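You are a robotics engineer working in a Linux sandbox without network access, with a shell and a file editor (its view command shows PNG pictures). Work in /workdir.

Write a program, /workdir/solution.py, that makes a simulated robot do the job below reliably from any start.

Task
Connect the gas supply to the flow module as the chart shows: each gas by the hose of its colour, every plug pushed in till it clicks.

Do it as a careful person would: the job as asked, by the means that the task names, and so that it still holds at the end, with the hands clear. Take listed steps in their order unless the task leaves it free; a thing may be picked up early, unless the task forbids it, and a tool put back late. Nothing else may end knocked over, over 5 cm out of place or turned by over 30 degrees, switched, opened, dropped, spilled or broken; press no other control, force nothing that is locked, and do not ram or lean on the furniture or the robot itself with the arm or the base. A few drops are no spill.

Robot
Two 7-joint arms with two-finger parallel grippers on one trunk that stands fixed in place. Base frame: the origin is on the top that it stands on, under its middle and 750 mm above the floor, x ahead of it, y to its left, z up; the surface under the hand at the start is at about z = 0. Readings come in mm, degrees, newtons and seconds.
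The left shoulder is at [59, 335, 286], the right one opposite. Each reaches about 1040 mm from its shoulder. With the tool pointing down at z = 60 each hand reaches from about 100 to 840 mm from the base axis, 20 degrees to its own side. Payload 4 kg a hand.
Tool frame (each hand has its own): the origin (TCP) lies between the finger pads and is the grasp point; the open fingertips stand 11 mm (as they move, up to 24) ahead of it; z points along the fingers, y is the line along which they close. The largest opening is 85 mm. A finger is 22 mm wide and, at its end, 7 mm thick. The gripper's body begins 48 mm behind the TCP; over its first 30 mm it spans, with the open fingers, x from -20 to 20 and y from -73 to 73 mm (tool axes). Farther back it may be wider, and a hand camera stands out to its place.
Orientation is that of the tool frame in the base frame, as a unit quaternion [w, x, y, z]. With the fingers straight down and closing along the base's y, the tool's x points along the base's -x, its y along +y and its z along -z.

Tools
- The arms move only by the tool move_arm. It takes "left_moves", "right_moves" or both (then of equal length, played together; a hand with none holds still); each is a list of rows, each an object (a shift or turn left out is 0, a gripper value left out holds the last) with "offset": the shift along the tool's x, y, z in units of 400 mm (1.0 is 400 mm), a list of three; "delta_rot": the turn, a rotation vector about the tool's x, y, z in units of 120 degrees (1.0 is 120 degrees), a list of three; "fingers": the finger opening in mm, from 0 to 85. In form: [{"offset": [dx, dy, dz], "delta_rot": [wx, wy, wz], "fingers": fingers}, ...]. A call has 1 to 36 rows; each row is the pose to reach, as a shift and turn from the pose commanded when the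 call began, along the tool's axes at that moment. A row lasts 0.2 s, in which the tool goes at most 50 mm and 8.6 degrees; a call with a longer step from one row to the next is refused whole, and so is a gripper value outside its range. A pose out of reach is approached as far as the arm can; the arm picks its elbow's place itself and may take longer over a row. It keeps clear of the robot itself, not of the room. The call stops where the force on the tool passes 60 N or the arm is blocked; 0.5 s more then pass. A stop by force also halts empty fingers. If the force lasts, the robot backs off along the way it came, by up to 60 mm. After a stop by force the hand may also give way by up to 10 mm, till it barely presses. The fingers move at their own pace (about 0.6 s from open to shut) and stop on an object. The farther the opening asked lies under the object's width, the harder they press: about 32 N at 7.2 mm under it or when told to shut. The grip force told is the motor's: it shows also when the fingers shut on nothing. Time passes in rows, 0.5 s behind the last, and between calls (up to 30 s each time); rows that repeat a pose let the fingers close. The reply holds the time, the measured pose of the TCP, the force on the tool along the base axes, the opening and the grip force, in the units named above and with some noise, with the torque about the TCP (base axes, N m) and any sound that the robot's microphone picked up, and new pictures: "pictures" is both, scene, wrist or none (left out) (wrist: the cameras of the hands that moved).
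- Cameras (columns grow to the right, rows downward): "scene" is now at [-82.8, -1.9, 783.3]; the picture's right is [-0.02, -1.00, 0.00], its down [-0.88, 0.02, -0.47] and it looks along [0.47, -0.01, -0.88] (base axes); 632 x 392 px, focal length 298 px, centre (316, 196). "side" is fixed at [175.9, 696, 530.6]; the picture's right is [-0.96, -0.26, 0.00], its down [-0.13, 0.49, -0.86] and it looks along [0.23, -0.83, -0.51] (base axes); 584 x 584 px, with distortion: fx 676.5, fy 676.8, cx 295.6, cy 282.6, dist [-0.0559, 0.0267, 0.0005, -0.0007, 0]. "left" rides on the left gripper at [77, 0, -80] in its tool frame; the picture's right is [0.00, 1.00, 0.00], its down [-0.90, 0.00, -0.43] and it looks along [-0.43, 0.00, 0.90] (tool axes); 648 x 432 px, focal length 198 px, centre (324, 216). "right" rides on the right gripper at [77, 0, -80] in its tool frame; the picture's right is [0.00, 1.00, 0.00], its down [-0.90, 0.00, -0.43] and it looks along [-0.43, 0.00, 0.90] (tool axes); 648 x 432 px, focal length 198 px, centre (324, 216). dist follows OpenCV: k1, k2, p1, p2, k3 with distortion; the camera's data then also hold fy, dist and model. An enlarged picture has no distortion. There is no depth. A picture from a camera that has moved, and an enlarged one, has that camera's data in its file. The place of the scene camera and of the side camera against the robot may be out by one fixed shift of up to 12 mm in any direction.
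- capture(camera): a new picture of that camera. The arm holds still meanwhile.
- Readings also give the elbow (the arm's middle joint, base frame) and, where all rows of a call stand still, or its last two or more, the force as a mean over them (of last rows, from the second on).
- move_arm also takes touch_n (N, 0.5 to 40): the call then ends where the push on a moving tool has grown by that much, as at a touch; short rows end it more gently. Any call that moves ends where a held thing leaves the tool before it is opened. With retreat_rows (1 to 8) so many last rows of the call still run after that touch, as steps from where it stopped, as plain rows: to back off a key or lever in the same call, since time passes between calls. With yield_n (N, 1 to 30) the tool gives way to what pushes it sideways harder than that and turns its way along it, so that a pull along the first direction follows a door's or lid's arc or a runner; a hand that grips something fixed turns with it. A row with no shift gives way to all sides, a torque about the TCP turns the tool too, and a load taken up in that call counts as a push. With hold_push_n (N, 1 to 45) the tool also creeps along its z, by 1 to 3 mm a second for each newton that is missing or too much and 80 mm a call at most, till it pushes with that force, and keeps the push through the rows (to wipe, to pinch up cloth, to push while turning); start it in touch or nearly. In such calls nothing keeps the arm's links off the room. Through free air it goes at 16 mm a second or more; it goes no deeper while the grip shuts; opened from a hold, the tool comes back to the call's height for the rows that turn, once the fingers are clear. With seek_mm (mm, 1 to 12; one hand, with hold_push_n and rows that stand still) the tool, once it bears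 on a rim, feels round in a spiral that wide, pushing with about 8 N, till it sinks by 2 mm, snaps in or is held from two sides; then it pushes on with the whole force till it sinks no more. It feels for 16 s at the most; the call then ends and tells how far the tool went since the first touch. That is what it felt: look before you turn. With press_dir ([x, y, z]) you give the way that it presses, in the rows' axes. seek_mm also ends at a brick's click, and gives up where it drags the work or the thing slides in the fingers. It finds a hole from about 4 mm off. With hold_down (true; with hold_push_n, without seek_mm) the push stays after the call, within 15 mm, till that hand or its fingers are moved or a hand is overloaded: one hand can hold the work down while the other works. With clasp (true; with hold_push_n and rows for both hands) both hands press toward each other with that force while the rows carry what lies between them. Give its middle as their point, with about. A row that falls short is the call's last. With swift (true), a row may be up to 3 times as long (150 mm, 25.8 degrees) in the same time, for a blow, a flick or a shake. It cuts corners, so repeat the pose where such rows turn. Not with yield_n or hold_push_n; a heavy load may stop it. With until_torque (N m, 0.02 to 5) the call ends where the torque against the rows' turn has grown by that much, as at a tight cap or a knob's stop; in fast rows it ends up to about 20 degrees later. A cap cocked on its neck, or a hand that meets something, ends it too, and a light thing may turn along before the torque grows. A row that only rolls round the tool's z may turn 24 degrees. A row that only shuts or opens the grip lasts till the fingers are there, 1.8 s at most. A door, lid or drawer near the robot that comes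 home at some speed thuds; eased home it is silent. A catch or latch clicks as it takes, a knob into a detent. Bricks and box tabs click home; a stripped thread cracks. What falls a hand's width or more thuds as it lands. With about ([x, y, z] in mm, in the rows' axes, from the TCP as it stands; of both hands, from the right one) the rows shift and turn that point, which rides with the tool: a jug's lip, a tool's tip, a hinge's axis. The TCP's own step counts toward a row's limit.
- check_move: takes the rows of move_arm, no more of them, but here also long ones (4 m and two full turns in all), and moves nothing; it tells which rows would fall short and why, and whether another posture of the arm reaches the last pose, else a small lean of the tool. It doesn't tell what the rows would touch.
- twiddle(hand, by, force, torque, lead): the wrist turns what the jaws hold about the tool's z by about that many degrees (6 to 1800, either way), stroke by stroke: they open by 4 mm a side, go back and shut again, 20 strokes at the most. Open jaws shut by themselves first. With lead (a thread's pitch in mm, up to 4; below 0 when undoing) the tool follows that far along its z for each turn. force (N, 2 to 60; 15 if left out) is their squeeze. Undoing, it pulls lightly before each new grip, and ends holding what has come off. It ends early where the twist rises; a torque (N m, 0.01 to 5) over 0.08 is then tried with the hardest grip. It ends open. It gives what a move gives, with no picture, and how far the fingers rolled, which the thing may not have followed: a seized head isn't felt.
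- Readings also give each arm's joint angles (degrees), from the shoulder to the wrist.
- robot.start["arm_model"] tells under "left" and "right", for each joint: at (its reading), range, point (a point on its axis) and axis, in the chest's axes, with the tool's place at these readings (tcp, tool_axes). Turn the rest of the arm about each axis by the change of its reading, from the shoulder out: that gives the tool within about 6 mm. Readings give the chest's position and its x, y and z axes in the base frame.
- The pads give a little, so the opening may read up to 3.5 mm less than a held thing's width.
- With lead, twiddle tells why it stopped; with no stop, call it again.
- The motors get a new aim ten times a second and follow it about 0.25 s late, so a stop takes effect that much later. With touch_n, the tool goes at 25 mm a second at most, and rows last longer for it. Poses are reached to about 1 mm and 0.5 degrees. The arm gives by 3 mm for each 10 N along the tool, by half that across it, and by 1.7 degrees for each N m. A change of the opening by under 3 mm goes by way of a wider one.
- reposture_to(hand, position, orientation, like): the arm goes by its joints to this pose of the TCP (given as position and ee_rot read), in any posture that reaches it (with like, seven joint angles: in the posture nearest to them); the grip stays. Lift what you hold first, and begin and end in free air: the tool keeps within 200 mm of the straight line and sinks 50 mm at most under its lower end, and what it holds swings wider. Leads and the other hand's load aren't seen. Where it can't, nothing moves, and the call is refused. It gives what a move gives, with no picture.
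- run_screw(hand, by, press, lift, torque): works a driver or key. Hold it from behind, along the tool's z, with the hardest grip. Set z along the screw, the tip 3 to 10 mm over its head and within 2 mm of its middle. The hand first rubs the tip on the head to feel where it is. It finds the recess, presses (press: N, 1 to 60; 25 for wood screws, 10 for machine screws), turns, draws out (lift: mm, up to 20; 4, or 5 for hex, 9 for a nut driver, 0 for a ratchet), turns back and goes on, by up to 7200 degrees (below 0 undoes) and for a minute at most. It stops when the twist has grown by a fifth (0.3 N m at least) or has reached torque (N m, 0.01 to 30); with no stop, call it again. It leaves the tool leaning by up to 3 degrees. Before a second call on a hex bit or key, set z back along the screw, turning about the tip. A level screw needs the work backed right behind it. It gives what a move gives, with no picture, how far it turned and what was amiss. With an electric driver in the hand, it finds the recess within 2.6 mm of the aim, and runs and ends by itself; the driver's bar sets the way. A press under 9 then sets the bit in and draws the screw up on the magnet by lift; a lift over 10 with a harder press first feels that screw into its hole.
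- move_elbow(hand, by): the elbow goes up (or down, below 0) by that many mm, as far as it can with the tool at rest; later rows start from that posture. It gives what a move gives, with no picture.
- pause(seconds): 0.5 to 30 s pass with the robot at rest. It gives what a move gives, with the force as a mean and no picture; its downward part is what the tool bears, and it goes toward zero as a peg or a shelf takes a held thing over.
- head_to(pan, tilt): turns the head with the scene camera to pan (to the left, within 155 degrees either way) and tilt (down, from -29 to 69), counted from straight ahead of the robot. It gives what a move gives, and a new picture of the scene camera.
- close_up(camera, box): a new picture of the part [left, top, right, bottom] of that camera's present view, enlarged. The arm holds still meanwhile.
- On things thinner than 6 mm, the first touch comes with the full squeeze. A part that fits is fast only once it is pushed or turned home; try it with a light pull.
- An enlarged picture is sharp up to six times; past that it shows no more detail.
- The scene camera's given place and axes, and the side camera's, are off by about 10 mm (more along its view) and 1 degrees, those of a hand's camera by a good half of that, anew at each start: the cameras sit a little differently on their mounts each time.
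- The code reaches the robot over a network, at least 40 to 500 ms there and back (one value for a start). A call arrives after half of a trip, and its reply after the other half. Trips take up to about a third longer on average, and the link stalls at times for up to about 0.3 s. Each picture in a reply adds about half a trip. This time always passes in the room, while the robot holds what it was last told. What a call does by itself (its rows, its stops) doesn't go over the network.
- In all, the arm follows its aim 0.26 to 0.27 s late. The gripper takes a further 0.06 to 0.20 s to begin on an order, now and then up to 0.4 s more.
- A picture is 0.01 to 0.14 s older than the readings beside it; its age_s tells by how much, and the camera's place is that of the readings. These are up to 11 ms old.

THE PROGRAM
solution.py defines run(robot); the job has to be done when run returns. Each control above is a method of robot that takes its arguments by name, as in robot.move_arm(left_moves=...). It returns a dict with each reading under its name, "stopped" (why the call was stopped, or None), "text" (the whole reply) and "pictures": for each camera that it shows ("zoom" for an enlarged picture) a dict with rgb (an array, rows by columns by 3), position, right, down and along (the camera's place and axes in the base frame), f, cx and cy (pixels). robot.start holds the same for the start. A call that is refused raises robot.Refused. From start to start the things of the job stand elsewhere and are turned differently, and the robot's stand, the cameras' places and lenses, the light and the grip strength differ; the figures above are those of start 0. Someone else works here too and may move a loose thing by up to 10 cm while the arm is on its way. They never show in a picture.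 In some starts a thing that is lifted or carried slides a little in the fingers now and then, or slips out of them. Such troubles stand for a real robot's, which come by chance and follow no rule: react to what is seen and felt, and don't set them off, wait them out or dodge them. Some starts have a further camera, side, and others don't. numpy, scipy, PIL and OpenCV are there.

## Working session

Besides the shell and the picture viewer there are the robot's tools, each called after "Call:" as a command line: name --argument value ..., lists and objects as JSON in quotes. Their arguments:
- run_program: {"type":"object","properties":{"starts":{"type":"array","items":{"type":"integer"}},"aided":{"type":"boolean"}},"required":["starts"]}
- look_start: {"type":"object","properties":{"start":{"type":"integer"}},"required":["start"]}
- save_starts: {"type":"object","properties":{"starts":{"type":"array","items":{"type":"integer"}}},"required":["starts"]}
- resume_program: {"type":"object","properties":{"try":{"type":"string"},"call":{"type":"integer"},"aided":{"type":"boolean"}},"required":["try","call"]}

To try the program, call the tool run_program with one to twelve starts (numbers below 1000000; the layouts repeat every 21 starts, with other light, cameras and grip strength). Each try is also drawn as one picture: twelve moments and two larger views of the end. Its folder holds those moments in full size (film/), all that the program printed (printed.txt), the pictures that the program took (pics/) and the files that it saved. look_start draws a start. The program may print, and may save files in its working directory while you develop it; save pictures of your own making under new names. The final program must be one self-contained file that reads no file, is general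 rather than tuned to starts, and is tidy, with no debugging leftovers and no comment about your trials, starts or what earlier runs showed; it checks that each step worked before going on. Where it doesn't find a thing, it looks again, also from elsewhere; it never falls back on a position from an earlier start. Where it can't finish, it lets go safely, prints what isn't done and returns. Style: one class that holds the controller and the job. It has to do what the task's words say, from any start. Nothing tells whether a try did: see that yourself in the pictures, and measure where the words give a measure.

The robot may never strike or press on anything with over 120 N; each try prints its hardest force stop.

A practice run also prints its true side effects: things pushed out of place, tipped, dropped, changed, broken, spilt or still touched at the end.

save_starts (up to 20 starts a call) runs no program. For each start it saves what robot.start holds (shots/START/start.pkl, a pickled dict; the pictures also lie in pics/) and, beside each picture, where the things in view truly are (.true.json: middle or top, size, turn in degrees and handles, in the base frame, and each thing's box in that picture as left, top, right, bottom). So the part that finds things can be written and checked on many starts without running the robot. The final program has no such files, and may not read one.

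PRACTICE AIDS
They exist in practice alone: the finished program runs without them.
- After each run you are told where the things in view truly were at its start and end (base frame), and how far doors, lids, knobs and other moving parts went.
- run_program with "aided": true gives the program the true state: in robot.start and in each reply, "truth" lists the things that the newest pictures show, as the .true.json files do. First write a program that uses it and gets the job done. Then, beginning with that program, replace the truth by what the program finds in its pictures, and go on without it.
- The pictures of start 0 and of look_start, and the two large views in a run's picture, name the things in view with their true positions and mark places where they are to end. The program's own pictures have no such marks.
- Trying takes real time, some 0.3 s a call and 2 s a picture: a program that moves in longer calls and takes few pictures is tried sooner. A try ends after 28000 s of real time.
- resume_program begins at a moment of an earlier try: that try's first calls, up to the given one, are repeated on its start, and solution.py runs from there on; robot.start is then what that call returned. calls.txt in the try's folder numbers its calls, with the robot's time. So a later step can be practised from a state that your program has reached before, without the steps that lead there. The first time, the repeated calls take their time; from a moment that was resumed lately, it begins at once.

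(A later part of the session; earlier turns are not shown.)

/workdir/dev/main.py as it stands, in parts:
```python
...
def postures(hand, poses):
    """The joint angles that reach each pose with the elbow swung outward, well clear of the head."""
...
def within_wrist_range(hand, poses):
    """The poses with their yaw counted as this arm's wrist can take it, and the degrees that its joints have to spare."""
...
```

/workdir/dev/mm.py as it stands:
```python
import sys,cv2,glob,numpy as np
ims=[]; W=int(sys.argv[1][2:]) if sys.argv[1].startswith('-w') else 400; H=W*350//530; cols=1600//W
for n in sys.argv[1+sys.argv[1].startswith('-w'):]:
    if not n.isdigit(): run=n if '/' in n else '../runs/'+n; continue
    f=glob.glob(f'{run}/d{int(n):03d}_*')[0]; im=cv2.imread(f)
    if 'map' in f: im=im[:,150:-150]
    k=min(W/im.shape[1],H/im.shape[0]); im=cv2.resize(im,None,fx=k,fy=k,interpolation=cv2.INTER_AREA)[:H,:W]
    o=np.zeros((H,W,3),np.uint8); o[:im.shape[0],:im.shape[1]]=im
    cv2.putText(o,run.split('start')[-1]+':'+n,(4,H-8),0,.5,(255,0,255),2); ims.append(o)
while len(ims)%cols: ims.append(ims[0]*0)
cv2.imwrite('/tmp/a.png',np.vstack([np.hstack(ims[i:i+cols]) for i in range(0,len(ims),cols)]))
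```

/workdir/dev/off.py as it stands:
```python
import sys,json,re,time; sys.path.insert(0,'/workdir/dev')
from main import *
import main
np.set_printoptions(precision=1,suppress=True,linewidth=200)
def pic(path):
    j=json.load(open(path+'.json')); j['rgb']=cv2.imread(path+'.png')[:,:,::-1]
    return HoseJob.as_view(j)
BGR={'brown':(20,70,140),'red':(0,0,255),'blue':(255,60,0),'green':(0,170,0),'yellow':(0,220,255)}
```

Call:
run_program --starts '[49,44,37,40,42,50]'

```text
start 49: the simulator could not run this start; take another

start 44: the program ran to its end; ended at 840 s after 426 calls; force stops 0; side effects: none; picture: runs/023_start44/film.png
truly, at the start (base frame, mm): brown hose middle [354.0, -318.0, 4.0]; brown hose plug middle [267.0, -178.0, 7.0], turned 19.0 degrees; brown hose plug middle [306.0, -163.0, 7.0], turned 21.0 degrees; red hose middle [404.0, 148.0, 3.0]; red hose plug middle [376.0, -9.0, 7.0], turned 168.0 degrees; red hose plug middle [417.0, -18.0, 7.0], turned -12.0 degrees; blue hose middle [331.0, -328.0, 4.0]; blue hose plug middle [358.0, -168.0, 7.0], turned -24.0 degrees; blue hose plug middle [398.0, -179.0, 7.0], turned -8.0 degrees; green hose middle [321.0, 144.0, 4.0]; green hose plug middle [301.0, -19.0, 7.0], turned -4.0 degrees; green hose plug middle [341.0, -18.0, 7.0], turned 2.0 degrees; yellow hose middle [245.0, 71.0, 3.0]; yellow hose plug middle [156.0, -67.0, 7.0], turned 153.0 degrees; yellow hose plug middle [192.0, -83.0, 7.0], turned 154.0 degrees; green banded collection tube middle [446.0, -615.0, 48.0], turned -90.0 degrees
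truly, at the end (base frame, mm): brown hose middle [396.0, -7.0, 38.0]; brown hose plug middle [463.0, -179.0, 40.0], turned -89.0 degrees; brown hose plug middle [463.0, 197.0, 40.0], turned 95.0 degrees; red hose middle [373.0, -58.0, 22.0]; red hose plug middle [463.0, 151.0, 40.0], turned 104.0 degrees; red hose plug middle [463.0, -271.0, 40.0], turned -91.0 degrees; blue hose middle [315.0, -6.0, 14.0]; blue hose plug middle [463.0, 105.0, 40.0], turned 100.0 degrees; blue hose plug middle [462.0, -133.0, 40.0], turned 102.0 degrees; green hose middle [388.0, -110.0, 31.0]; green hose plug middle [463.0, -317.0, 40.0], turned 91.0 degrees; green hose plug middle [463.0, 59.0, 40.0], turned 102.0 degrees; yellow hose middle [313.0, -109.0, 19.0]; yellow hose plug middle [463.0, -225.0, 40.0], turned -92.0 degrees; yellow hose plug middle [463.0, 13.0, 40.0], turned -84.0 degrees; purple banded collection tube middle [370.0, -615.0, 48.0], turned -90.0 degrees
All five hoses are connected.

start 37: the program ran to its end; ended at 852 s after 439 calls; force stops 0; side effects: none; picture: runs/023_start37/film.png
truly, at the start (base frame, mm): brown hose middle [200.0, -267.0, 3.0]; brown hose plug middle [194.0, -103.0, 7.0], turned -5.0 degrees; brown hose plug middle [234.0, -107.0, 7.0], turned 173.0 degrees; red hose middle [321.0, 227.0, 3.0]; red hose plug middle [351.0, 68.0, 7.0], turned 9.0 degrees; red hose plug middle [389.0, 77.0, 7.0], turned 20.0 degrees; blue hose middle [358.0, -259.0, 3.0]; blue hose plug middle [349.0, -96.0, 7.0], turned -4.0 degrees; blue hose plug middle [389.0, -99.0, 7.0], turned 176.0 degrees; green hose middle [265.0, 143.0, 4.0]; green hose plug middle [234.0, -23.0, 7.0], turned -5.0 degrees; green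 hose plug middle [272.0, -16.0, 7.0], turned -3.0 degrees; yellow hose middle [65.0, 148.0, 3.0]; yellow hose plug middle [78.0, -15.0, 7.0], turned -169.0 degrees; yellow hose plug middle [117.0, -7.0, 7.0], turned -169.0 degrees
truly, at the end (base frame, mm): brown hose middle [299.0, 47.0, 27.0]; brown hose plug middle [413.0, -129.0, 40.0], turned 90.0 degrees; brown hose plug middle [413.0, 247.0, 40.0], turned 90.0 degrees; red hose middle [305.0, -13.0, 18.0]; red hose plug middle [413.0, -221.0, 40.0], turned -94.0 degrees; red hose plug middle [413.0, 201.0, 40.0], turned 95.0 degrees; blue hose middle [291.0, 15.0, 17.0]; blue hose plug middle [413.0, -83.0, 40.0], turned -86.0 degrees; blue hose plug middle [413.0, 155.0, 40.0], turned 85.0 degrees; green hose middle [288.0, -76.0, 13.0]; green hose plug middle [413.0, -267.0, 40.0], turned 92.0 degrees; green hose plug middle [413.0, 109.0, 40.0], turned 90.0 degrees; yellow hose middle [270.0, -42.0, 18.0]; yellow hose plug middle [413.0, -175.0, 40.0], turned -98.0 degrees; yellow hose plug middle [413.0, 63.0, 40.0], turned 97.0 degrees; red banded collection tube middle [358.0, -565.0, 48.0], turned -90.0 degrees
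All five hoses are connected.

start 40: the program ran to its end; ended at 1139 s after 509 calls; force stops 0; side effects: none; picture: runs/023_start40/film.png
truly, at the start (base frame, mm): brown hose middle [224.0, -302.0, 3.0]; brown hose plug middle [207.0, -139.0, 7.0], turned -1.0 degrees; brown hose plug middle [247.0, -140.0, 7.0], turned 177.0 degrees; red hose middle [428.0, 151.0, 4.0]; red hose plug middle [424.0, 2.0, 7.0], turned 163.0 degrees; red hose plug middle [463.0, -10.0, 7.0], turned -14.0 degrees; blue hose middle [321.0, -287.0, 3.0]; blue hose plug middle [332.0, -123.0, 7.0], turned -11.0 degrees; blue hose plug middle [371.0, -131.0, 7.0], turned 169.0 degrees; green hose middle [367.0, 120.0, 3.0]; green hose plug middle [289.0, -25.0, 7.0], turned -21.0 degrees; green hose plug middle [326.0, -39.0, 7.0], turned 157.0 degrees; yellow hose middle [48.0, 80.0, 3.0]; yellow hose plug middle [118.0, -68.0, 7.0], turned -148.0 degrees; yellow hose plug middle [152.0, -47.0, 7.0], turned -148.0 degrees
truly, at the end (base frame, mm): brown hose middle [367.0, 53.0, 23.0]; brown hose plug middle [463.0, -129.0, 40.0], turned -88.0 degrees; brown hose plug middle [463.0, 247.0, 40.0], turned -89.0 degrees; red hose middle [354.0, -9.0, 18.0]; red hose plug middle [463.0, -221.0, 39.0], turned -98.0 degrees; red hose plug middle [463.0, 201.0, 40.0], turned 93.0 degrees; blue hose middle [327.0, -1.0, 25.0]; blue hose plug middle [462.0, 155.0, 40.0], turned -87.0 degrees; blue hose plug middle [463.0, -83.0, 40.0], turned 73.0 degrees; green hose middle [336.0, -69.0, 23.0]; green hose plug middle [463.0, -267.0, 40.0], turned -86.0 degrees; green hose plug middle [463.0, 109.0, 40.0], turned -70.0 degrees; yellow hose middle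 [322.0, -82.0, 16.0]; yellow hose plug middle [463.0, -175.0, 40.0], turned 87.0 degrees; yellow hose plug middle [463.0, 63.0, 40.0], turned 94.0 degrees; purple banded collection tube middle [370.0, -565.0, 48.0], turned -90.0 degrees
All five hoses are connected.

start 42: the program ran to its end; ended at 1336 s after 585 calls; force stops 0; side effects: none; picture: runs/023_start42/film.png
truly, at the start (base frame, mm): brown hose middle [336.0, -364.0, 4.0]; brown hose plug middle [327.0, -201.0, 7.0], turned -58.0 degrees; brown hose plug middle [369.0, -202.0, 7.0], turned -30.0 degrees; red hose middle [368.0, 268.0, 3.0]; red hose plug middle [338.0, 107.0, 7.0], turned -3.0 degrees; red hose plug middle [378.0, 105.0, 7.0], turned -3.0 degrees; blue hose middle [336.0, -249.0, 3.0]; blue hose plug middle [275.0, -98.0, 7.0], turned 11.0 degrees; blue hose plug middle [314.0, -85.0, 7.0], turned 16.0 degrees; green hose middle [327.0, 100.0, 4.0]; green hose plug middle [373.0, -22.0, 7.0], turned -19.0 degrees; green hose plug middle [409.0, -35.0, 7.0], turned 160.0 degrees; yellow hose middle [221.0, 111.0, 3.0]; yellow hose plug middle [152.0, -38.0, 7.0], turned 162.0 degrees; yellow hose plug middle [190.0, -50.0, 7.0], turned 162.0 degrees
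truly, at the end (base frame, mm): brown hose middle [302.0, 50.0, 17.0]; brown hose plug middle [413.0, 247.0, 40.0], turned -90.0 degrees; brown hose plug middle [413.0, -128.0, 40.0], turned -89.0 degrees; red hose middle [299.0, -6.0, 22.0]; red hose plug middle [412.0, 201.0, 40.0], turned -95.0 degrees; red hose plug middle [413.0, -221.0, 40.0], turned 84.0 degrees; blue hose middle [291.0, -19.0, 15.0]; blue hose plug middle [413.0, 155.0, 40.0], turned 94.0 degrees; blue hose plug middle [413.0, -83.0, 40.0], turned 89.0 degrees; green hose middle [330.0, -37.0, 21.0]; green hose plug middle [413.0, -266.0, 40.0], turned 102.0 degrees; green hose plug middle [413.0, 109.0, 40.0], turned 90.0 degrees; yellow hose middle [274.0, -61.0, 18.0]; yellow hose plug middle [413.0, 63.0, 40.0], turned -84.0 degrees; yellow hose plug middle [413.0, -175.0, 40.0], turned -85.0 degrees; red banded collection tube middle [358.0, -565.0, 48.0], turned -90.0 degrees
All five hoses are connected.

start 50: the program ran to its end; ended at 768 s after 390 calls; force stops 0; side effects: none; picture: runs/023_start50/film.png
truly, at the start (base frame, mm): brown hose middle [302.0, -293.0, 4.0]; brown hose plug middle [188.0, -175.0, 7.0], turned -134.0 degrees; brown hose plug middle [220.0, -151.0, 7.0], turned -129.0 degrees; red hose middle [375.0, 231.0, 3.0]; red hose plug middle [347.0, 70.0, 7.0], turned 177.0 degrees; red hose plug middle [387.0, 68.0, 7.0], turned -2.0 degrees; blue hose middle [256.0, -176.0, 3.0]; blue hose plug middle [338.0, -35.0, 7.0], turned -37.0 degrees; blue hose plug middle [370.0, -59.0, 7.0], turned -36.0 degrees; green hose middle [271.0, 154.0, 3.0]; green hose plug middle [251.0, -9.0, 7.0], turned 0.0 degrees; green hose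 plug middle [290.0, -9.0, 7.0], turned 178.0 degrees; yellow hose middle [79.0, 79.0, 3.0]; yellow hose plug middle [137.0, -74.0, 7.0], turned -152.0 degrees; yellow hose plug middle [173.0, -55.0, 7.0], turned -152.0 degrees
truly, at the end (base frame, mm): brown hose middle [313.0, 24.0, 23.0]; brown hose plug middle [413.0, -129.0, 40.0], turned 97.0 degrees; brown hose plug middle [413.0, 247.0, 41.0], turned -152.0 degrees; red hose middle [312.0, -7.0, 21.0]; red hose plug middle [413.0, 201.0, 40.0], turned -90.0 degrees; red hose plug middle [413.0, -220.0, 40.0], turned -95.0 degrees; blue hose middle [293.0, -22.0, 13.0]; blue hose plug middle [413.0, 155.0, 40.0], turned 81.0 degrees; blue hose plug middle [413.0, -83.0, 40.0], turned 70.0 degrees; green hose middle [289.0, -68.0, 17.0]; green hose plug middle [413.0, -267.0, 40.0], turned 80.0 degrees; green hose plug middle [413.0, 109.0, 40.0], turned -78.0 degrees; yellow hose middle [277.0, -22.0, 16.0]; yellow hose plug middle [413.0, -175.0, 40.0], turned -73.0 degrees; yellow hose plug middle [413.0, 63.0, 40.0], turned 91.0 degrees; red banded collection tube middle [358.0, -565.0, 48.0], turned -90.0 degrees
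All five hoses are connected.
```

```bash
cd /workdir/dev; cat > lgs.sh <<'EOF'
#!/bin/bash
# lgs.sh RUN starts... : only the eventful steps
r=$1; shift
for s in "$@"; do echo "== $s"; python lg.py ../runs/${r}_start$s | sed 's/the commanded pose is now[^{]*//g; s/STOP  it sank[^|]*|//g; s/ | ref r[^|]*|/ |/; s/{[a-z]*: (\[\([^]]*\)\])}/<\1>/g; s/ d0*\([0-9]*\) |/ d\1 |/' | grep -v "d[0-9]* | h[^|]* OK$" | cut -c1-${W:-260}; done
EOF
chmod +x lgs.sh; ./lgs.sh 023 44 37 40 42 50; grep -h "INSPECT\|PRESS\|POP" ../runs/023_start*/log.txt | cut -c1-70
```

```text
== 44

58 s0l10 red(416,-10,-101)>01 R r0 y-51 c3.4 d1 | grip 12.8 z 26.9 | hNone w2.9 | ease [0.4 -0.6 8.1] | LAID 358,-56,35,-45
103 s0l10 red(362,-82,-72)>01 R r0 y-72 c1.0 d3 | ease [10.5 -26.3 -0.7] | ease [6.9 -15.5 -0.7] | hNone w13.7 | ease [0.2 0.9 10.4] | LAID 360,-71,37,-45
144 s0l10 red(376,-70,-85)>01 R r34 y-89 c2.7 d5 | grip 2.7 z 25.1 | LAID 360,21,25,-76
325 s3l6 green(342,-114,-54)>14 R r0 y-54 c1.3 d13 | ease [1.3 -0.6 -0.6] | h[-5.5 1.2 20.2 7.6] OK
433 s5l4 blue(460,12,70)>10 L r49 y19 c4.8 d17 | grip 2.7 z 25.1 | LAID 354,-53,26,-27
561 s7l2 brown(270,-140,131)>00 L r0 y81 c3.4 d23 | hNone w13.3 | LAID 337,-174,27,135
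722 NEXT seated 9 loose 0 None d029_map.jpg
728 s9l1 yellow(-41,-127,-143)>12 L r34 y51 c3.6 d30 | grip 3.2 z 26.6 | LAID 224,-107,26,14
773 s9l1 yellow(185,-148,-133)>12 R r0 y-133 c1.3 d32 | h[-0.5 1.1 21.5 16.6] OK | INSPECT 0 True [0.4, 0.2, -0.2, 0.6, -0.2] d034_insp.jpg | INSPECT 1 True [0.8, 0.2, 0.2, 0.2, 0.2] d035_insp.jpg
== 37

97 s1l9 blue(391,-106,86)>02 L r64 y25 c5.8 d3 | grip 2.6 z 26.7 | ease [-0.4 0.4 3.3] | LAID 233,-164,30,-54
236 s3l7 blue(317,-120,-27)>02 R r0 y-17 c2.8 d9 | h[6.1 1.1 16.9 11.5] | hNone w14.0 | INS False | LAID 345,108,27,0
381 s5l5 green(207,-44,-92)>14 R r49 y-92 c3.0 d15 | grip 3.6 z 24.9 | LAID 209,119,25,-90
581 s8l1 yellow(80,-13,-93)>12 R r93 y-111 c3.6 d23 | grip 3.8 z 25.0 | LAID 225,153,25,-150
683 NEXT seated 9 loose 0 None d027_map.jpg
688 NEXT seated 9 loose 0 None d028_map.jpg | INSPECT 0 True [None, -0.2, -0.2, -0.2, -0.4] d029_insp.jpg | INSPECT 1 True [0.4, 0.6, 0.4, 0.6, 0.4] d030_insp.jpg
702 s9l1 brown(262,-204,441)>00 L r64 y86 c3.5 d31 | grip 3.5 z 24.5 | STOP None  <-2.9, 6.3, -0.2, -1.2, -0.4, 0.3> {left: [-0.3, -0.3, -0.6]} | ease [-2.9 6.3 -0.2] | LAID 301,-339,26,111 | STOP None  <-0.7, 1.2, -75.2, -0.1, -0.6, 0.> {left: [-0.7, -1.0, -0
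747 s9l1 brown(263,-112,101)>00 L r94 y106 c4.7 d33 | grip 3.6 z 24.3 | LAID 249,-315,25,75
785 s9l1 brown(282,-210,56)>00 L r0 y56 c1.7 d35 | h[-5.9 1.1 20.8 7.6] OK | INSPECT 0 True [0.6, 0.2, 0.2, 0.2, 0.0] d037_insp.jpg | INSPECT 1 True [0.0, 0.4, 0.0, 0.2, 0.2] d038_insp.jpg
== 40

65 s0l10 red(463,-2,-107)>01 R r281 y5 c9.8 d1 | grip 3.7 z 24.3 | LAID 134,119,25,15
270 s3l6 blue(336,-110,35)>02 L r0 y35 c0.1 d9 | grip 14.1 z 28.1 | h[-9.9 -1.4 23.4 6.2] | INS False | ease [0.9 -1.3 4.] | LAID 347,-77,30,45
512 s6l3 brown(197,-127,81)>11 L r0 y81 c2.5 d17 | ease [-4.2 -13. -0.4] | h[-8.7 -1.3 20.9 7.] OK
639 s8l1 green(306,-27,-103)>03 L r34 y72 c10.5 d21 | ease [0.2 -1.4 2.4] | take False
671 s8l1 green(306,-28,-105)>03 R r34 y-110 c12.1 d23 | ease [2.1 1.9 3.6] | take False
713 s8l1 green(306,-26,-111)>03 R r0 y-151 c7.5 d25 | ease [3.7 1.8 8.5] | take False
753 s8l1 green(304,-24,-108)>03 R r258 y-108 c12.0 d27 | grip 3.1 z 24.8 | LAID 376,308,25,-90 | STOP None  <0.8, -0.9, -85.1, 0. , -0.2, -0.> {right: [-0.2, 0.6, -0.2]} | ease [0.8 -0.9 -85.1] | ROSE [375. 305.7 176.1 -90.2 -0.2 0.1]
794 s8l2 green(334,54,-102)>03 R r168 y-93 c5.7 d29 | grip 3.6 z 24.3 | LAID 129,158,25,-13
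843 s8l2 green(329,86,-30)>03 R r109 y-34 c5.1 d31 | grip 3.7 z 24.0 | LAID 332,310,25,-115 | STOP None  <-1.1, -0.5, -30.2, 0. , -0.4, 0.2> {right: [0.3, 0.2, 0.2]} | ease [-1.1 -0.5 -30.2] | ROSE [330.4 307.9 229.5 -114.6 -0.4 0.2]
946 s9l1 green(287,98,-44)>14 R r0 y-44 c2.1 d35 | h[-3.3 -0.7 21.1 7.5] | INS False | ease [0.1 0.7 3.9] | LAID 304,-156,30,-45
1006 s9l1 green(364,-127,-61)>14 R r182 y-30 c7.8 d37 | grip 3.2 z 24.2 | LAID 248,73,26,-88
1047 s9l1 green(319,-94,-64)>14 R r0 y-64 c1.1 d39 | h[0.6 -0.7 18.3 11.] OK | STOP None  <-1.4, -1.5, -8.9, -0.3, -0.7, -0.9> {right: [-0.1, 0.5, 0.4]} | bring False right [417.9 154.5 170. 0.4 0. 0.] [32.0, 58.1, -56.3, 60.3, 45.2, 82.5, 101.2] | INSPECT 0 T
== 42

67 s0l10 green(408,-29,-109)>14 R r57 y-4 c4.4 d1 | grip 2.8 z 26.5 | LAID 206,26,28,42
110 s0l10 red(375,111,-93)>01 R r0 y-43 c4.0 d3 | grip 9.7 z 27.0 | take False | STOP None  <-0.4, 2.6, 6.1, 0.2, 0.1, 0.4> {right: [0.4, -0.3, 0.6]} | STOP None  <-0.1, -0.8, -6.7, -0. , -0.1, -0.4> {right: [0.3, -0.7, 0.0]}
146 s0l10 brown(364,-209,81)>11 L r0 y41 c4.1 d5 | grip 14.2 z 27.9 | h[-4. -1.9 24.6 18.5] OK
329 s3l7 red(413,22,-80)>13 L r304 y2 c18.2 d11 | grip 3.2 z 25.7 | ease [-55.6 -33.4 -0.4] | STOP None  <-0.6, -0.5, -0.7, -75.1, 0.2, -0.2> {left: [-0.1, 0.0, 0.2]} | joints left [-43.7, 109.9, -120.0, 127.3, 90.1, 117.2, 175.2] | LAID 400,326,29,-73 | joint
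381 s3l7 red(413,34,-80)>13 L r303 y2 c19.2 d13 | grip 3.3 z 25.8 | STOP None  <37.2, 12.3, 1.3, -14.3, -0.1, 0.2> {left: [-0.1, 1.0, 0.5]} | ease [37.2 12.3 1.3] | LAID 347,324,26,20
431 s3l7 red(411,37,-77)>13 L r64 y-21 c7.4 d15 | grip 1.4 z 27.3 | LAID 247,134,28,41
478 s3l7 red(347,186,29)>13 L r0 y29 c0.1 d17 | grip 7.5 z 25.8 | take False
512 s3l7 green(299,-120,-42)>03 L r58 y16 c3.1 d19 | grip 3.1 z 24.2 | ease [-0.4 1.1 2.7] | LAID 337,60,28,-40
561 s3l7 blue(362,-120,84)>10 R r184 y-96 c7.3 d21 | grip 3.7 z 24.3 | LAID 396,-377,29,-60
664 s4l6 brown(391,-168,4)>00 L r34 y9 c8.1 d25 | grip 2.6 z 24.5 | ease [34.5 -58.8 1.2] | LAID 310,-88,25,-27
768 s5l5 brown(345,-106,-42)>00 L r79 y-28 c4.0 d29 | grip 3.1 z 25.5 | LAID 246,90,25,-75
811 s5l5 blue(195,50,90)>02 L r64 y-53 c3.9 d31 | grip 3.4 z 23.9 | LAID 274,-57,25,-3
987 s7l3 yellow(134,-20,-114)>04 L r79 y66 c3.2 d37 | ease [-1. 0.5 -0.6] | grip 3.9 z 24.0 | STOP None  <-15. , -57.6, -1.6, -3.4, 0.3, 0.2> {left: [0.0, -0.2, -0.4]} | ease [-15. -57.6 -1.6] | LAID 179,117,26,70
1162 NEXT seated 9 loose 1 None d043_map.jpg
1170 s9l1 red(392,211,30)>13 R r94 y12 c3.3 d44 | grip 3.5 z 24.8 | LAID 143,77,29,30
1212 s9l1 red(309,308,87)>13 L r0 y97 c1.4 d46 | ref None
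1234 s9l1 red(174,426,123)>13 R r0 y-227 c3.7 d48 | h[2.3 -0.5 20.9 16.2] OK | INSPECT 0 True [0.8, 1.2, 0.4, 0.8, 0.4] d050_insp.jpg | INSPECT 1 True [0.2, 1.0, 0.0, 0.0, 0.4] d051_insp.jpg
== 50

58 s0l10 red(388,76,-93)>01 R r79 y26 c9.0 d1 | grip 2.0 z 27.1 | LAID 270,357,28,64
191 s2l7 red(300,204,-103)>01 R r0 y-123 c4.3 d7 | h[-7.4 0.9 21.4 -1.6] | h[-7. 0.9 21. -1.4] |  push F['[5.9, 0.3, 1.3]'] | home T | INS True
244 s3l6 red(316,275,-71)>13 R r0 y-71 c2.1 d9 | STOP None  <-1.4, -2.8, 49.7, -0.1, -0.3, 0.4> {right: [0.0, 0.2, -0.2]} | ease [-5.8 16.7 -0.5] | h[-2.2 0.8 19.3 6.3] OK
462 s7l3 green(275,2,-97)>14 R r154 y-84 c5.3 d17 | grip 2.9 z 24.6 | LAID 274,345,26,-90 | STOP None  <0.8, -0.6, -73.2, -0. , -0.5, -0.> {right: [-0.7, -0.3, 0.2]} | ease [0.8 -0.6 -73.2] | ROSE [274. 343.7 185.2 -90. -0.4 -0.1]
565 s8l2 brown(248,20,68)>11 L r152 y95 c4.4 d21 | grip 3.1 z 24.0 | LAID 294,-362,25,105 | STOP None  <-1.8, 1.8, -33. , 0. , -0.3, -0.2> {left: [-0.1, -0.5, 0.0]} | STOP None  <-1.4, 2.7, -112.1, -0.1, -0.3, -0.1> {left: [0.2, -0.1, -0.6]} | ease [-1.4 2.7 -
613 s8l2 brown(289,-210,85)>11 L r0 y85 c2.0 d23 | hNone w13.8 | LAID 249,-259,26,90
706 s9l1 brown(288,-5,100)>00 L r0 y100 c2.7 d27 | h[-2.8 0.9 19.7 -0.4] OK | INSPECT 0 True [0.2, 0.4, 0.4, 0.0, 0.2] d029_insp.jpg | INSPECT 1 True [0.6, 0.6, 0.6, 0.8, 0.4] d030_insp.jpg
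[693]  INSPECT 0 True [None, -0.2, -0.2, -0.2, -0.4] d029_insp.jpg
[698]  INSPECT 1 True [0.4, 0.6, 0.4, 0.6, 0.4] d030_insp.jpg
[842]  INSPECT 0 True [0.6, 0.2, 0.2, 0.2, 0.0] d037_insp.jpg
[846]  INSPECT 1 True [0.0, 0.4, 0.0, 0.2, 0.2] d038_insp.jpg
[1103]  INSPECT 0 True [0.4, 0.2, 1.0, 0.2, 0.2] d041_insp.jpg
[1122]  PRESS (1, 3) 1.400000000000004
[1122]  INSPECT 1 False [0.4, 0.6, 0.4, 1.4, 0.2] d042_insp.jpg
[1128]  INSPECT 0 True [0.2, 0.2, 0.8, 0.2, 0.0] d043_insp.jpg
[1133]  INSPECT 1 True [0.0, 0.4, 0.0, 0.8, 0.0] d044_insp.jpg
[1325]  INSPECT 0 True [0.8, 1.2, 0.4, 0.8, 0.4] d050_insp.jpg
[1331]  INSPECT 1 True [0.2, 1.0, 0.0, 0.0, 0.4] d051_insp.jpg
[830]  INSPECT 0 True [0.4, 0.2, -0.2, 0.6, -0.2] d034_insp.jpg
[835]  INSPECT 1 True [0.8, 0.2, 0.2, 0.2, 0.2] d035_insp.jpg
[757]  INSPECT 0 True [0.2, 0.4, 0.4, 0.0, 0.2] d029_insp.jpg
[762]  INSPECT 1 True [0.6, 0.6, 0.6, 0.8, 0.4] d030_insp.jpg
```

```bash
cd /workdir/runs; f(){ sed -n "/^\[$2\] NEXT/,/^\[$3\] NEXT/p" 023_start$1/log.txt | sed 's/the force on the tool changed by as much as was asked; the commanded pose now l[a-z]*/TOUCH/; s/array//g; s/  */ /g' | cut -c1-230; echo; }; f 40 270 3..; f 40 946 1006; f 42 329 381; f 50 244 3..
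```

```text
[270] NEXT seated 3 loose 6 blue at [ 336. -110.1] yaw 35 sc 1.57 -> (0, 2) left reach 0 pose [ 333.9 -111.5 24.9 34.8 8. 0. ] open 25 cost 0.12 run 0 d009_map.jpg
[279] refined blue at [ 336.4 -111.8] yaw 34 sc 1.63 -> (0, 2) left reach 0 pose [ 334.5 -113.6 24.9 43.6 8. 0. ] open 30 cost 0.29 run 0 d010_near.jpg
[288] grip 14.1 z 28.1
[288] take True
[294] hold [-9.9 -1.4 23.4 6.2] exp [-1. -0. 21.4 7.8] w 14.1
[298] play STOP stopped in row 4 (left hand): TOUCH heard None {'left': ([ -81.4, -250.3, 6.5, 37.7, 1.8, -0.8])} {'left': [3.8, -3.1, -0.9]}
[298] INSERT blue (0, 2) False
[306] play STOP stopped in row 15 (left hand): TOUCH heard None {'left': ([ 0.9, -1.3, 4. , 0. , -0.2, -0.3])} {'left': [1.2, -3.4, 1.3]}
[306] ease [ 0.9 -1.3 4. ]
[306] LAID [347.1 -77.1 30.4 45. 7.8 -0.3]
[322] NEXT seated 3 loose 6 blue at [355. -68.5] yaw 49 sc 1.67 -> (0, 2) left reach 0 pose [353.4 -70.4 24.9 49.2 8. 0. ] open 25 cost 0.97 run 0 d011_map.jpg

[946] NEXT seated 9 loose 1 green at [287.4 98.1] yaw -44 sc 1.41 -> (1, 4) right reach 0 pose [285.6 99.8 24.9 -43.8 8. 0. ] open 25 cost 2.15 run -30 d035_map.jpg
[955] refined green at [288.6 97.3] yaw -42 sc 1.38 -> (1, 4) right reach 0 pose [286.8 99. 24.9 -42. 8. 0. ] open 25 cost 2.07 run -30 d036_near.jpg
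[963] grip 13.6 z 26.5
[963] take True
[970] hold [-3.3 -0.7 21.1 7.5] exp [ 2.1 -0. 19.4 7.9] w 13.6
[982] play STOP stopped in row 19 (right hand): the force on the tool changed by as much as was asked; the commanded pose now heard None {'right': ([-61.4, 144.8, 9.3, -14.9, 0.4, 0.4])} {'right': [-1.0, 2.9, 0.0]}
[982] INSERT green (1, 4) False
[992] play STOP stopped in row 15 (right hand): the force on the tool changed by as much as was asked; the commanded pose now heard None {'right': ([ 0.1, 0.7, 3.9, -0. , -0.1, 0.3])} {'right': [1.9, 3.1, 1.9]}
[992] ease [0.1 0.7 3.9]
[992] LAID [ 304.3 -155.5 30.3 -45. 7.9 0.3]
[1006] NEXT seated 9 loose 1 green at [ 363.8 -127.3] yaw -61 sc 1.38 -> (1, 4) right reach 182 pose [248.3 13.2 23.6 -29.7 0. 0. ] open 20 cost 7.84 run 0 d037_map.jpg

[329] NEXT seated 3 loose 7 red at [413. 22.5] yaw -80 sc 1.60 -> (1, 3) left reach 304 pose [401.9 326.3 24.9 2.2 8. 0. ] open 34 cost 18.19 run 0 d011_map.jpg
[345] refined red at [413. 22.5] yaw -80 sc 1.60 -> (1, 3) left reach 304 pose [402. 324.8 24.9 2.2 8. 0. ] open 34 cost 18.19 run 0 d012_near.jpg
[353] grip 3.2 z 25.7
[353] take True
[356] play STOP stopped in row 5 (left hand): TOUCH heard None {'left': ([-55.6, -33.4, -0.4, 98.4, 0.3, 0.1])} {'left': [-0.4, -0.1, -1.2]}
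[356] ease [-55.6 -33.4 -0.4]
[364] play STOP None heard None {'left': ([ -0.6, -0.5, -0.7, -75.1, 0.2, -0.2])} {'left': [-0.1, 0.0, 0.2]}
[364] joints left [-43.7, 109.9, -120.0, 127.3, 90.1, 117.2, 175.2]
[364] LAID [400.5 325.9 28.8 -73.1 8.3 0.2]
[366] joints left [-43.8, 110.0, -120.0, 127.3, 90.1, 117.2, 175.2]
[368] joints left [-48.3, 88.6, -118.3, 122.7, 73.5, 104.4, 175.1]
[375] joints left [-45.4, 75.8, -131.9, 108.7, 59.6, 114.1, 175.5]
[381] NEXT seated 3 loose 7 red at [413.4 34.1] yaw -80 sc 1.61 -> (1, 3) left reach 303 pose [395.1 336.9 24.9 1.6 8. 0. ] open 34 cost 19.17 run 0 d013_map.jpg

[244] NEXT seated 3 loose 6 red at [316.3 274.9] yaw -71 sc 1.62 -> (1, 3) right reach 0 pose [315.5 277.3 24.9 -70.8 8. 0. ] open 25 cost 2.08 run -42 d009_map.jpg
[254] refined red at [317.6 275.1] yaw -71 sc 1.61 -> (1, 3) right reach 0 pose [316.7 277.5 24.9 -70.8 8. 0. ] open 25 cost 1.62 run -42 d010_near.jpg
[257] play STOP None heard None {'right': ([-1.4, -2.8, 49.7, -0.1, -0.3, 0.4])} {'right': [0.0, 0.2, -0.2]}
[262] play STOP stopped in row 24 (right hand): the force on the tool changed by as much as was asked; the commanded pose now heard None {'right': ([-5.8, 16.7, -0.5, 0.1, 0.1, -0.1])} {'right': [0.1, -0.2, 1.0]}
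[262] ease [-5.8 16.7 -0.5]
[266] grip 14.1 z 25.3
[266] take True
[271] hold [-2.2 0.8 19.3 6.3] exp [ 0.3 -0. 18.4 8.1] w 14.1
[298] hold [-2.3 0.8 19.2 5.9] exp [-2.2 0.8 19.3 6.3] w 14.1
[303] play STOP stopped in row 2 (right hand): it sank and bears again, or is held from two sides; the commanded pose is now t heard snap {'right': ([16.6, 0.1, 1.6, 0.1, -2.1, -0.1])} {'right': [-1.6, -0.3, -0.2]}
[303] push True 4 [9.7, 0.1, 0.7] [ 404.4 -220.9 60. 0.6 3.8 0.1]
[305] play STOP stopped in row 5 (right hand): TOUCH heard None {'right': ([-31.9, -0.2, 0. , 0.2, -0.2, -0.4])} {'right': [-0.4, 0.6, -0.5]}
[305] home True [ 404.5 -221. 60. 0.8 3.5 -0.3] [-0.4, 0.6, -0.5] 14.1
[305] INSERT red (1, 3) True
[313] NEXT seated 4 loose 6 yellow at [192.3 7.1] yaw -44 sc 1.63 -> (0, 4) right reach 0 pose [190.5 8.8 24.9 -43.8 8. 0. ] open 25 cost 0.15 run 0 d011_map.jpg
```

```bash
cd /workdir/dev; python mm.py 023_start42 9 11 13 15 43 44 46 48 023_start40 9 21 27 35
```

```text
(no output)
```

View /tmp/a.png

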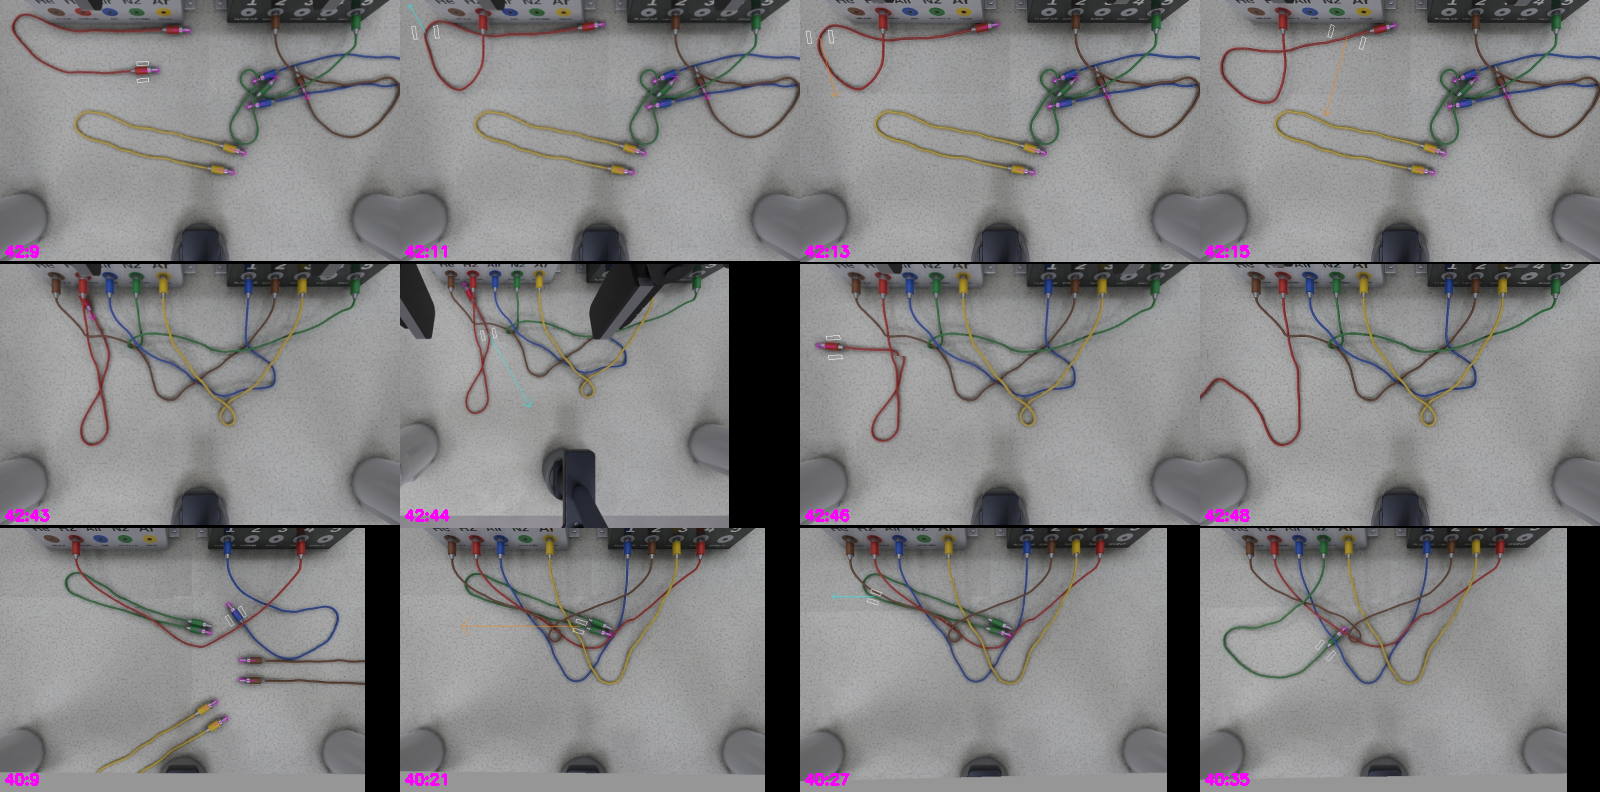

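```bash
cd /workdir/dev; python - <<'EOF'
from off import *
for p in ([402,325,25,2,8,0],[402,325,45,-30,8,0],[457,358,45,-78,8,0],[316.7,277.5,25,-71,8,0]):
    h='left' if p[3]!=-71 else 'right'
    print(p,postures(h,np.array([p],float))[0],within_wrist_range(h,np.array([p],float)))
EOF
awk '$2>343 && $2<382' ../runs/023_start42/calls.txt | tr '\n' ';'; ls ../runs/023_start42/film; grep -h "joints" ../runs/0{15,16,19,23}_*/log.txt | cut -c1-90; grep -h "as was asked" ../runs/023_start42/log.txt | head -1
```

```text
[402, 325, 25, 2, 8, 0] [-34.1  44.1 -50.7 134.2  82.8  33.8  94.6] (array([[402., 325.,  25.,   2.,   8.,   0.]]), array([64.9]))
[402, 325, 45, -30, 8, 0] [-40.5  41.4 -53.6 132.4  69.6  30.6 142.6] (array([[402., 325.,  45., -30.,   8.,   0.]]), array([27.4]))
[457, 358, 45, -78, 8, 0] [ -42.6   45.5  -48.9  116.1   43.5   37.2 -134.6] (array([[457., 358.,  45., 282.,   8.,   0.]]), array([35.4]))
[316.7, 277.5, 25, -71, 8, 0] [ 60.4  72.7 -34.7  38.2  37.9  82.5  26.6] (array([[316.7, 277.5,  25. , -71. ,   8. ,   0. ]]), array([54.7]))
155 343.2 s reposture_to;156 345.0 s move_arm;157 345.4 s close_up;158 346.1 s check_move;159 348.1 s move_arm;160 350.6 s move_arm;161 351.1 s close_up;162 352.8 s move_arm;163 354.0 s move_arm;164 356.0 s move_arm;165 361.2 s move_arm;166 362.4 s move_arm;167 363.9 s pause;168 365.5 s move_arm;169 367.6 s move_arm;170 374.6 s move_arm;171 379.4 s reposture_to;172 381.1 s move_arm;173 381.6 s close_up;00_0s.png
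01_41s.png
02_84s.png
03_137s.png
04_202s.png
05_304s.png
06_473s.png
07_654s.png
08_853s.png
09_1002s.png
10_1171s.png
11_1336s.png
[855]    joints right [50.4, 29.1, 22.0, 137.7, 79.7, -1.2, 67.8]
[364]    joints left [-43.7, 109.9, -120.0, 127.3, 90.1, 117.2, 175.2]
[366]    joints left [-43.8, 110.0, -120.0, 127.3, 90.1, 117.2, 175.2]
[368]    joints left [-48.3, 88.6, -118.3, 122.7, 73.5, 104.4, 175.1]
[375]    joints left [-45.4, 75.8, -131.9, 108.7, 59.6, 114.1, 175.5]
[202]    play STOP stopped in row 6 (left hand): the force on the tool changed by as much as was asked; the commanded pose now li heard None {'left': array([-31.9,  -0.1,   0.1,  -0.1,  -0.3,   0.2])} {'left': [-1.8, -0.2, 0.1]}
```

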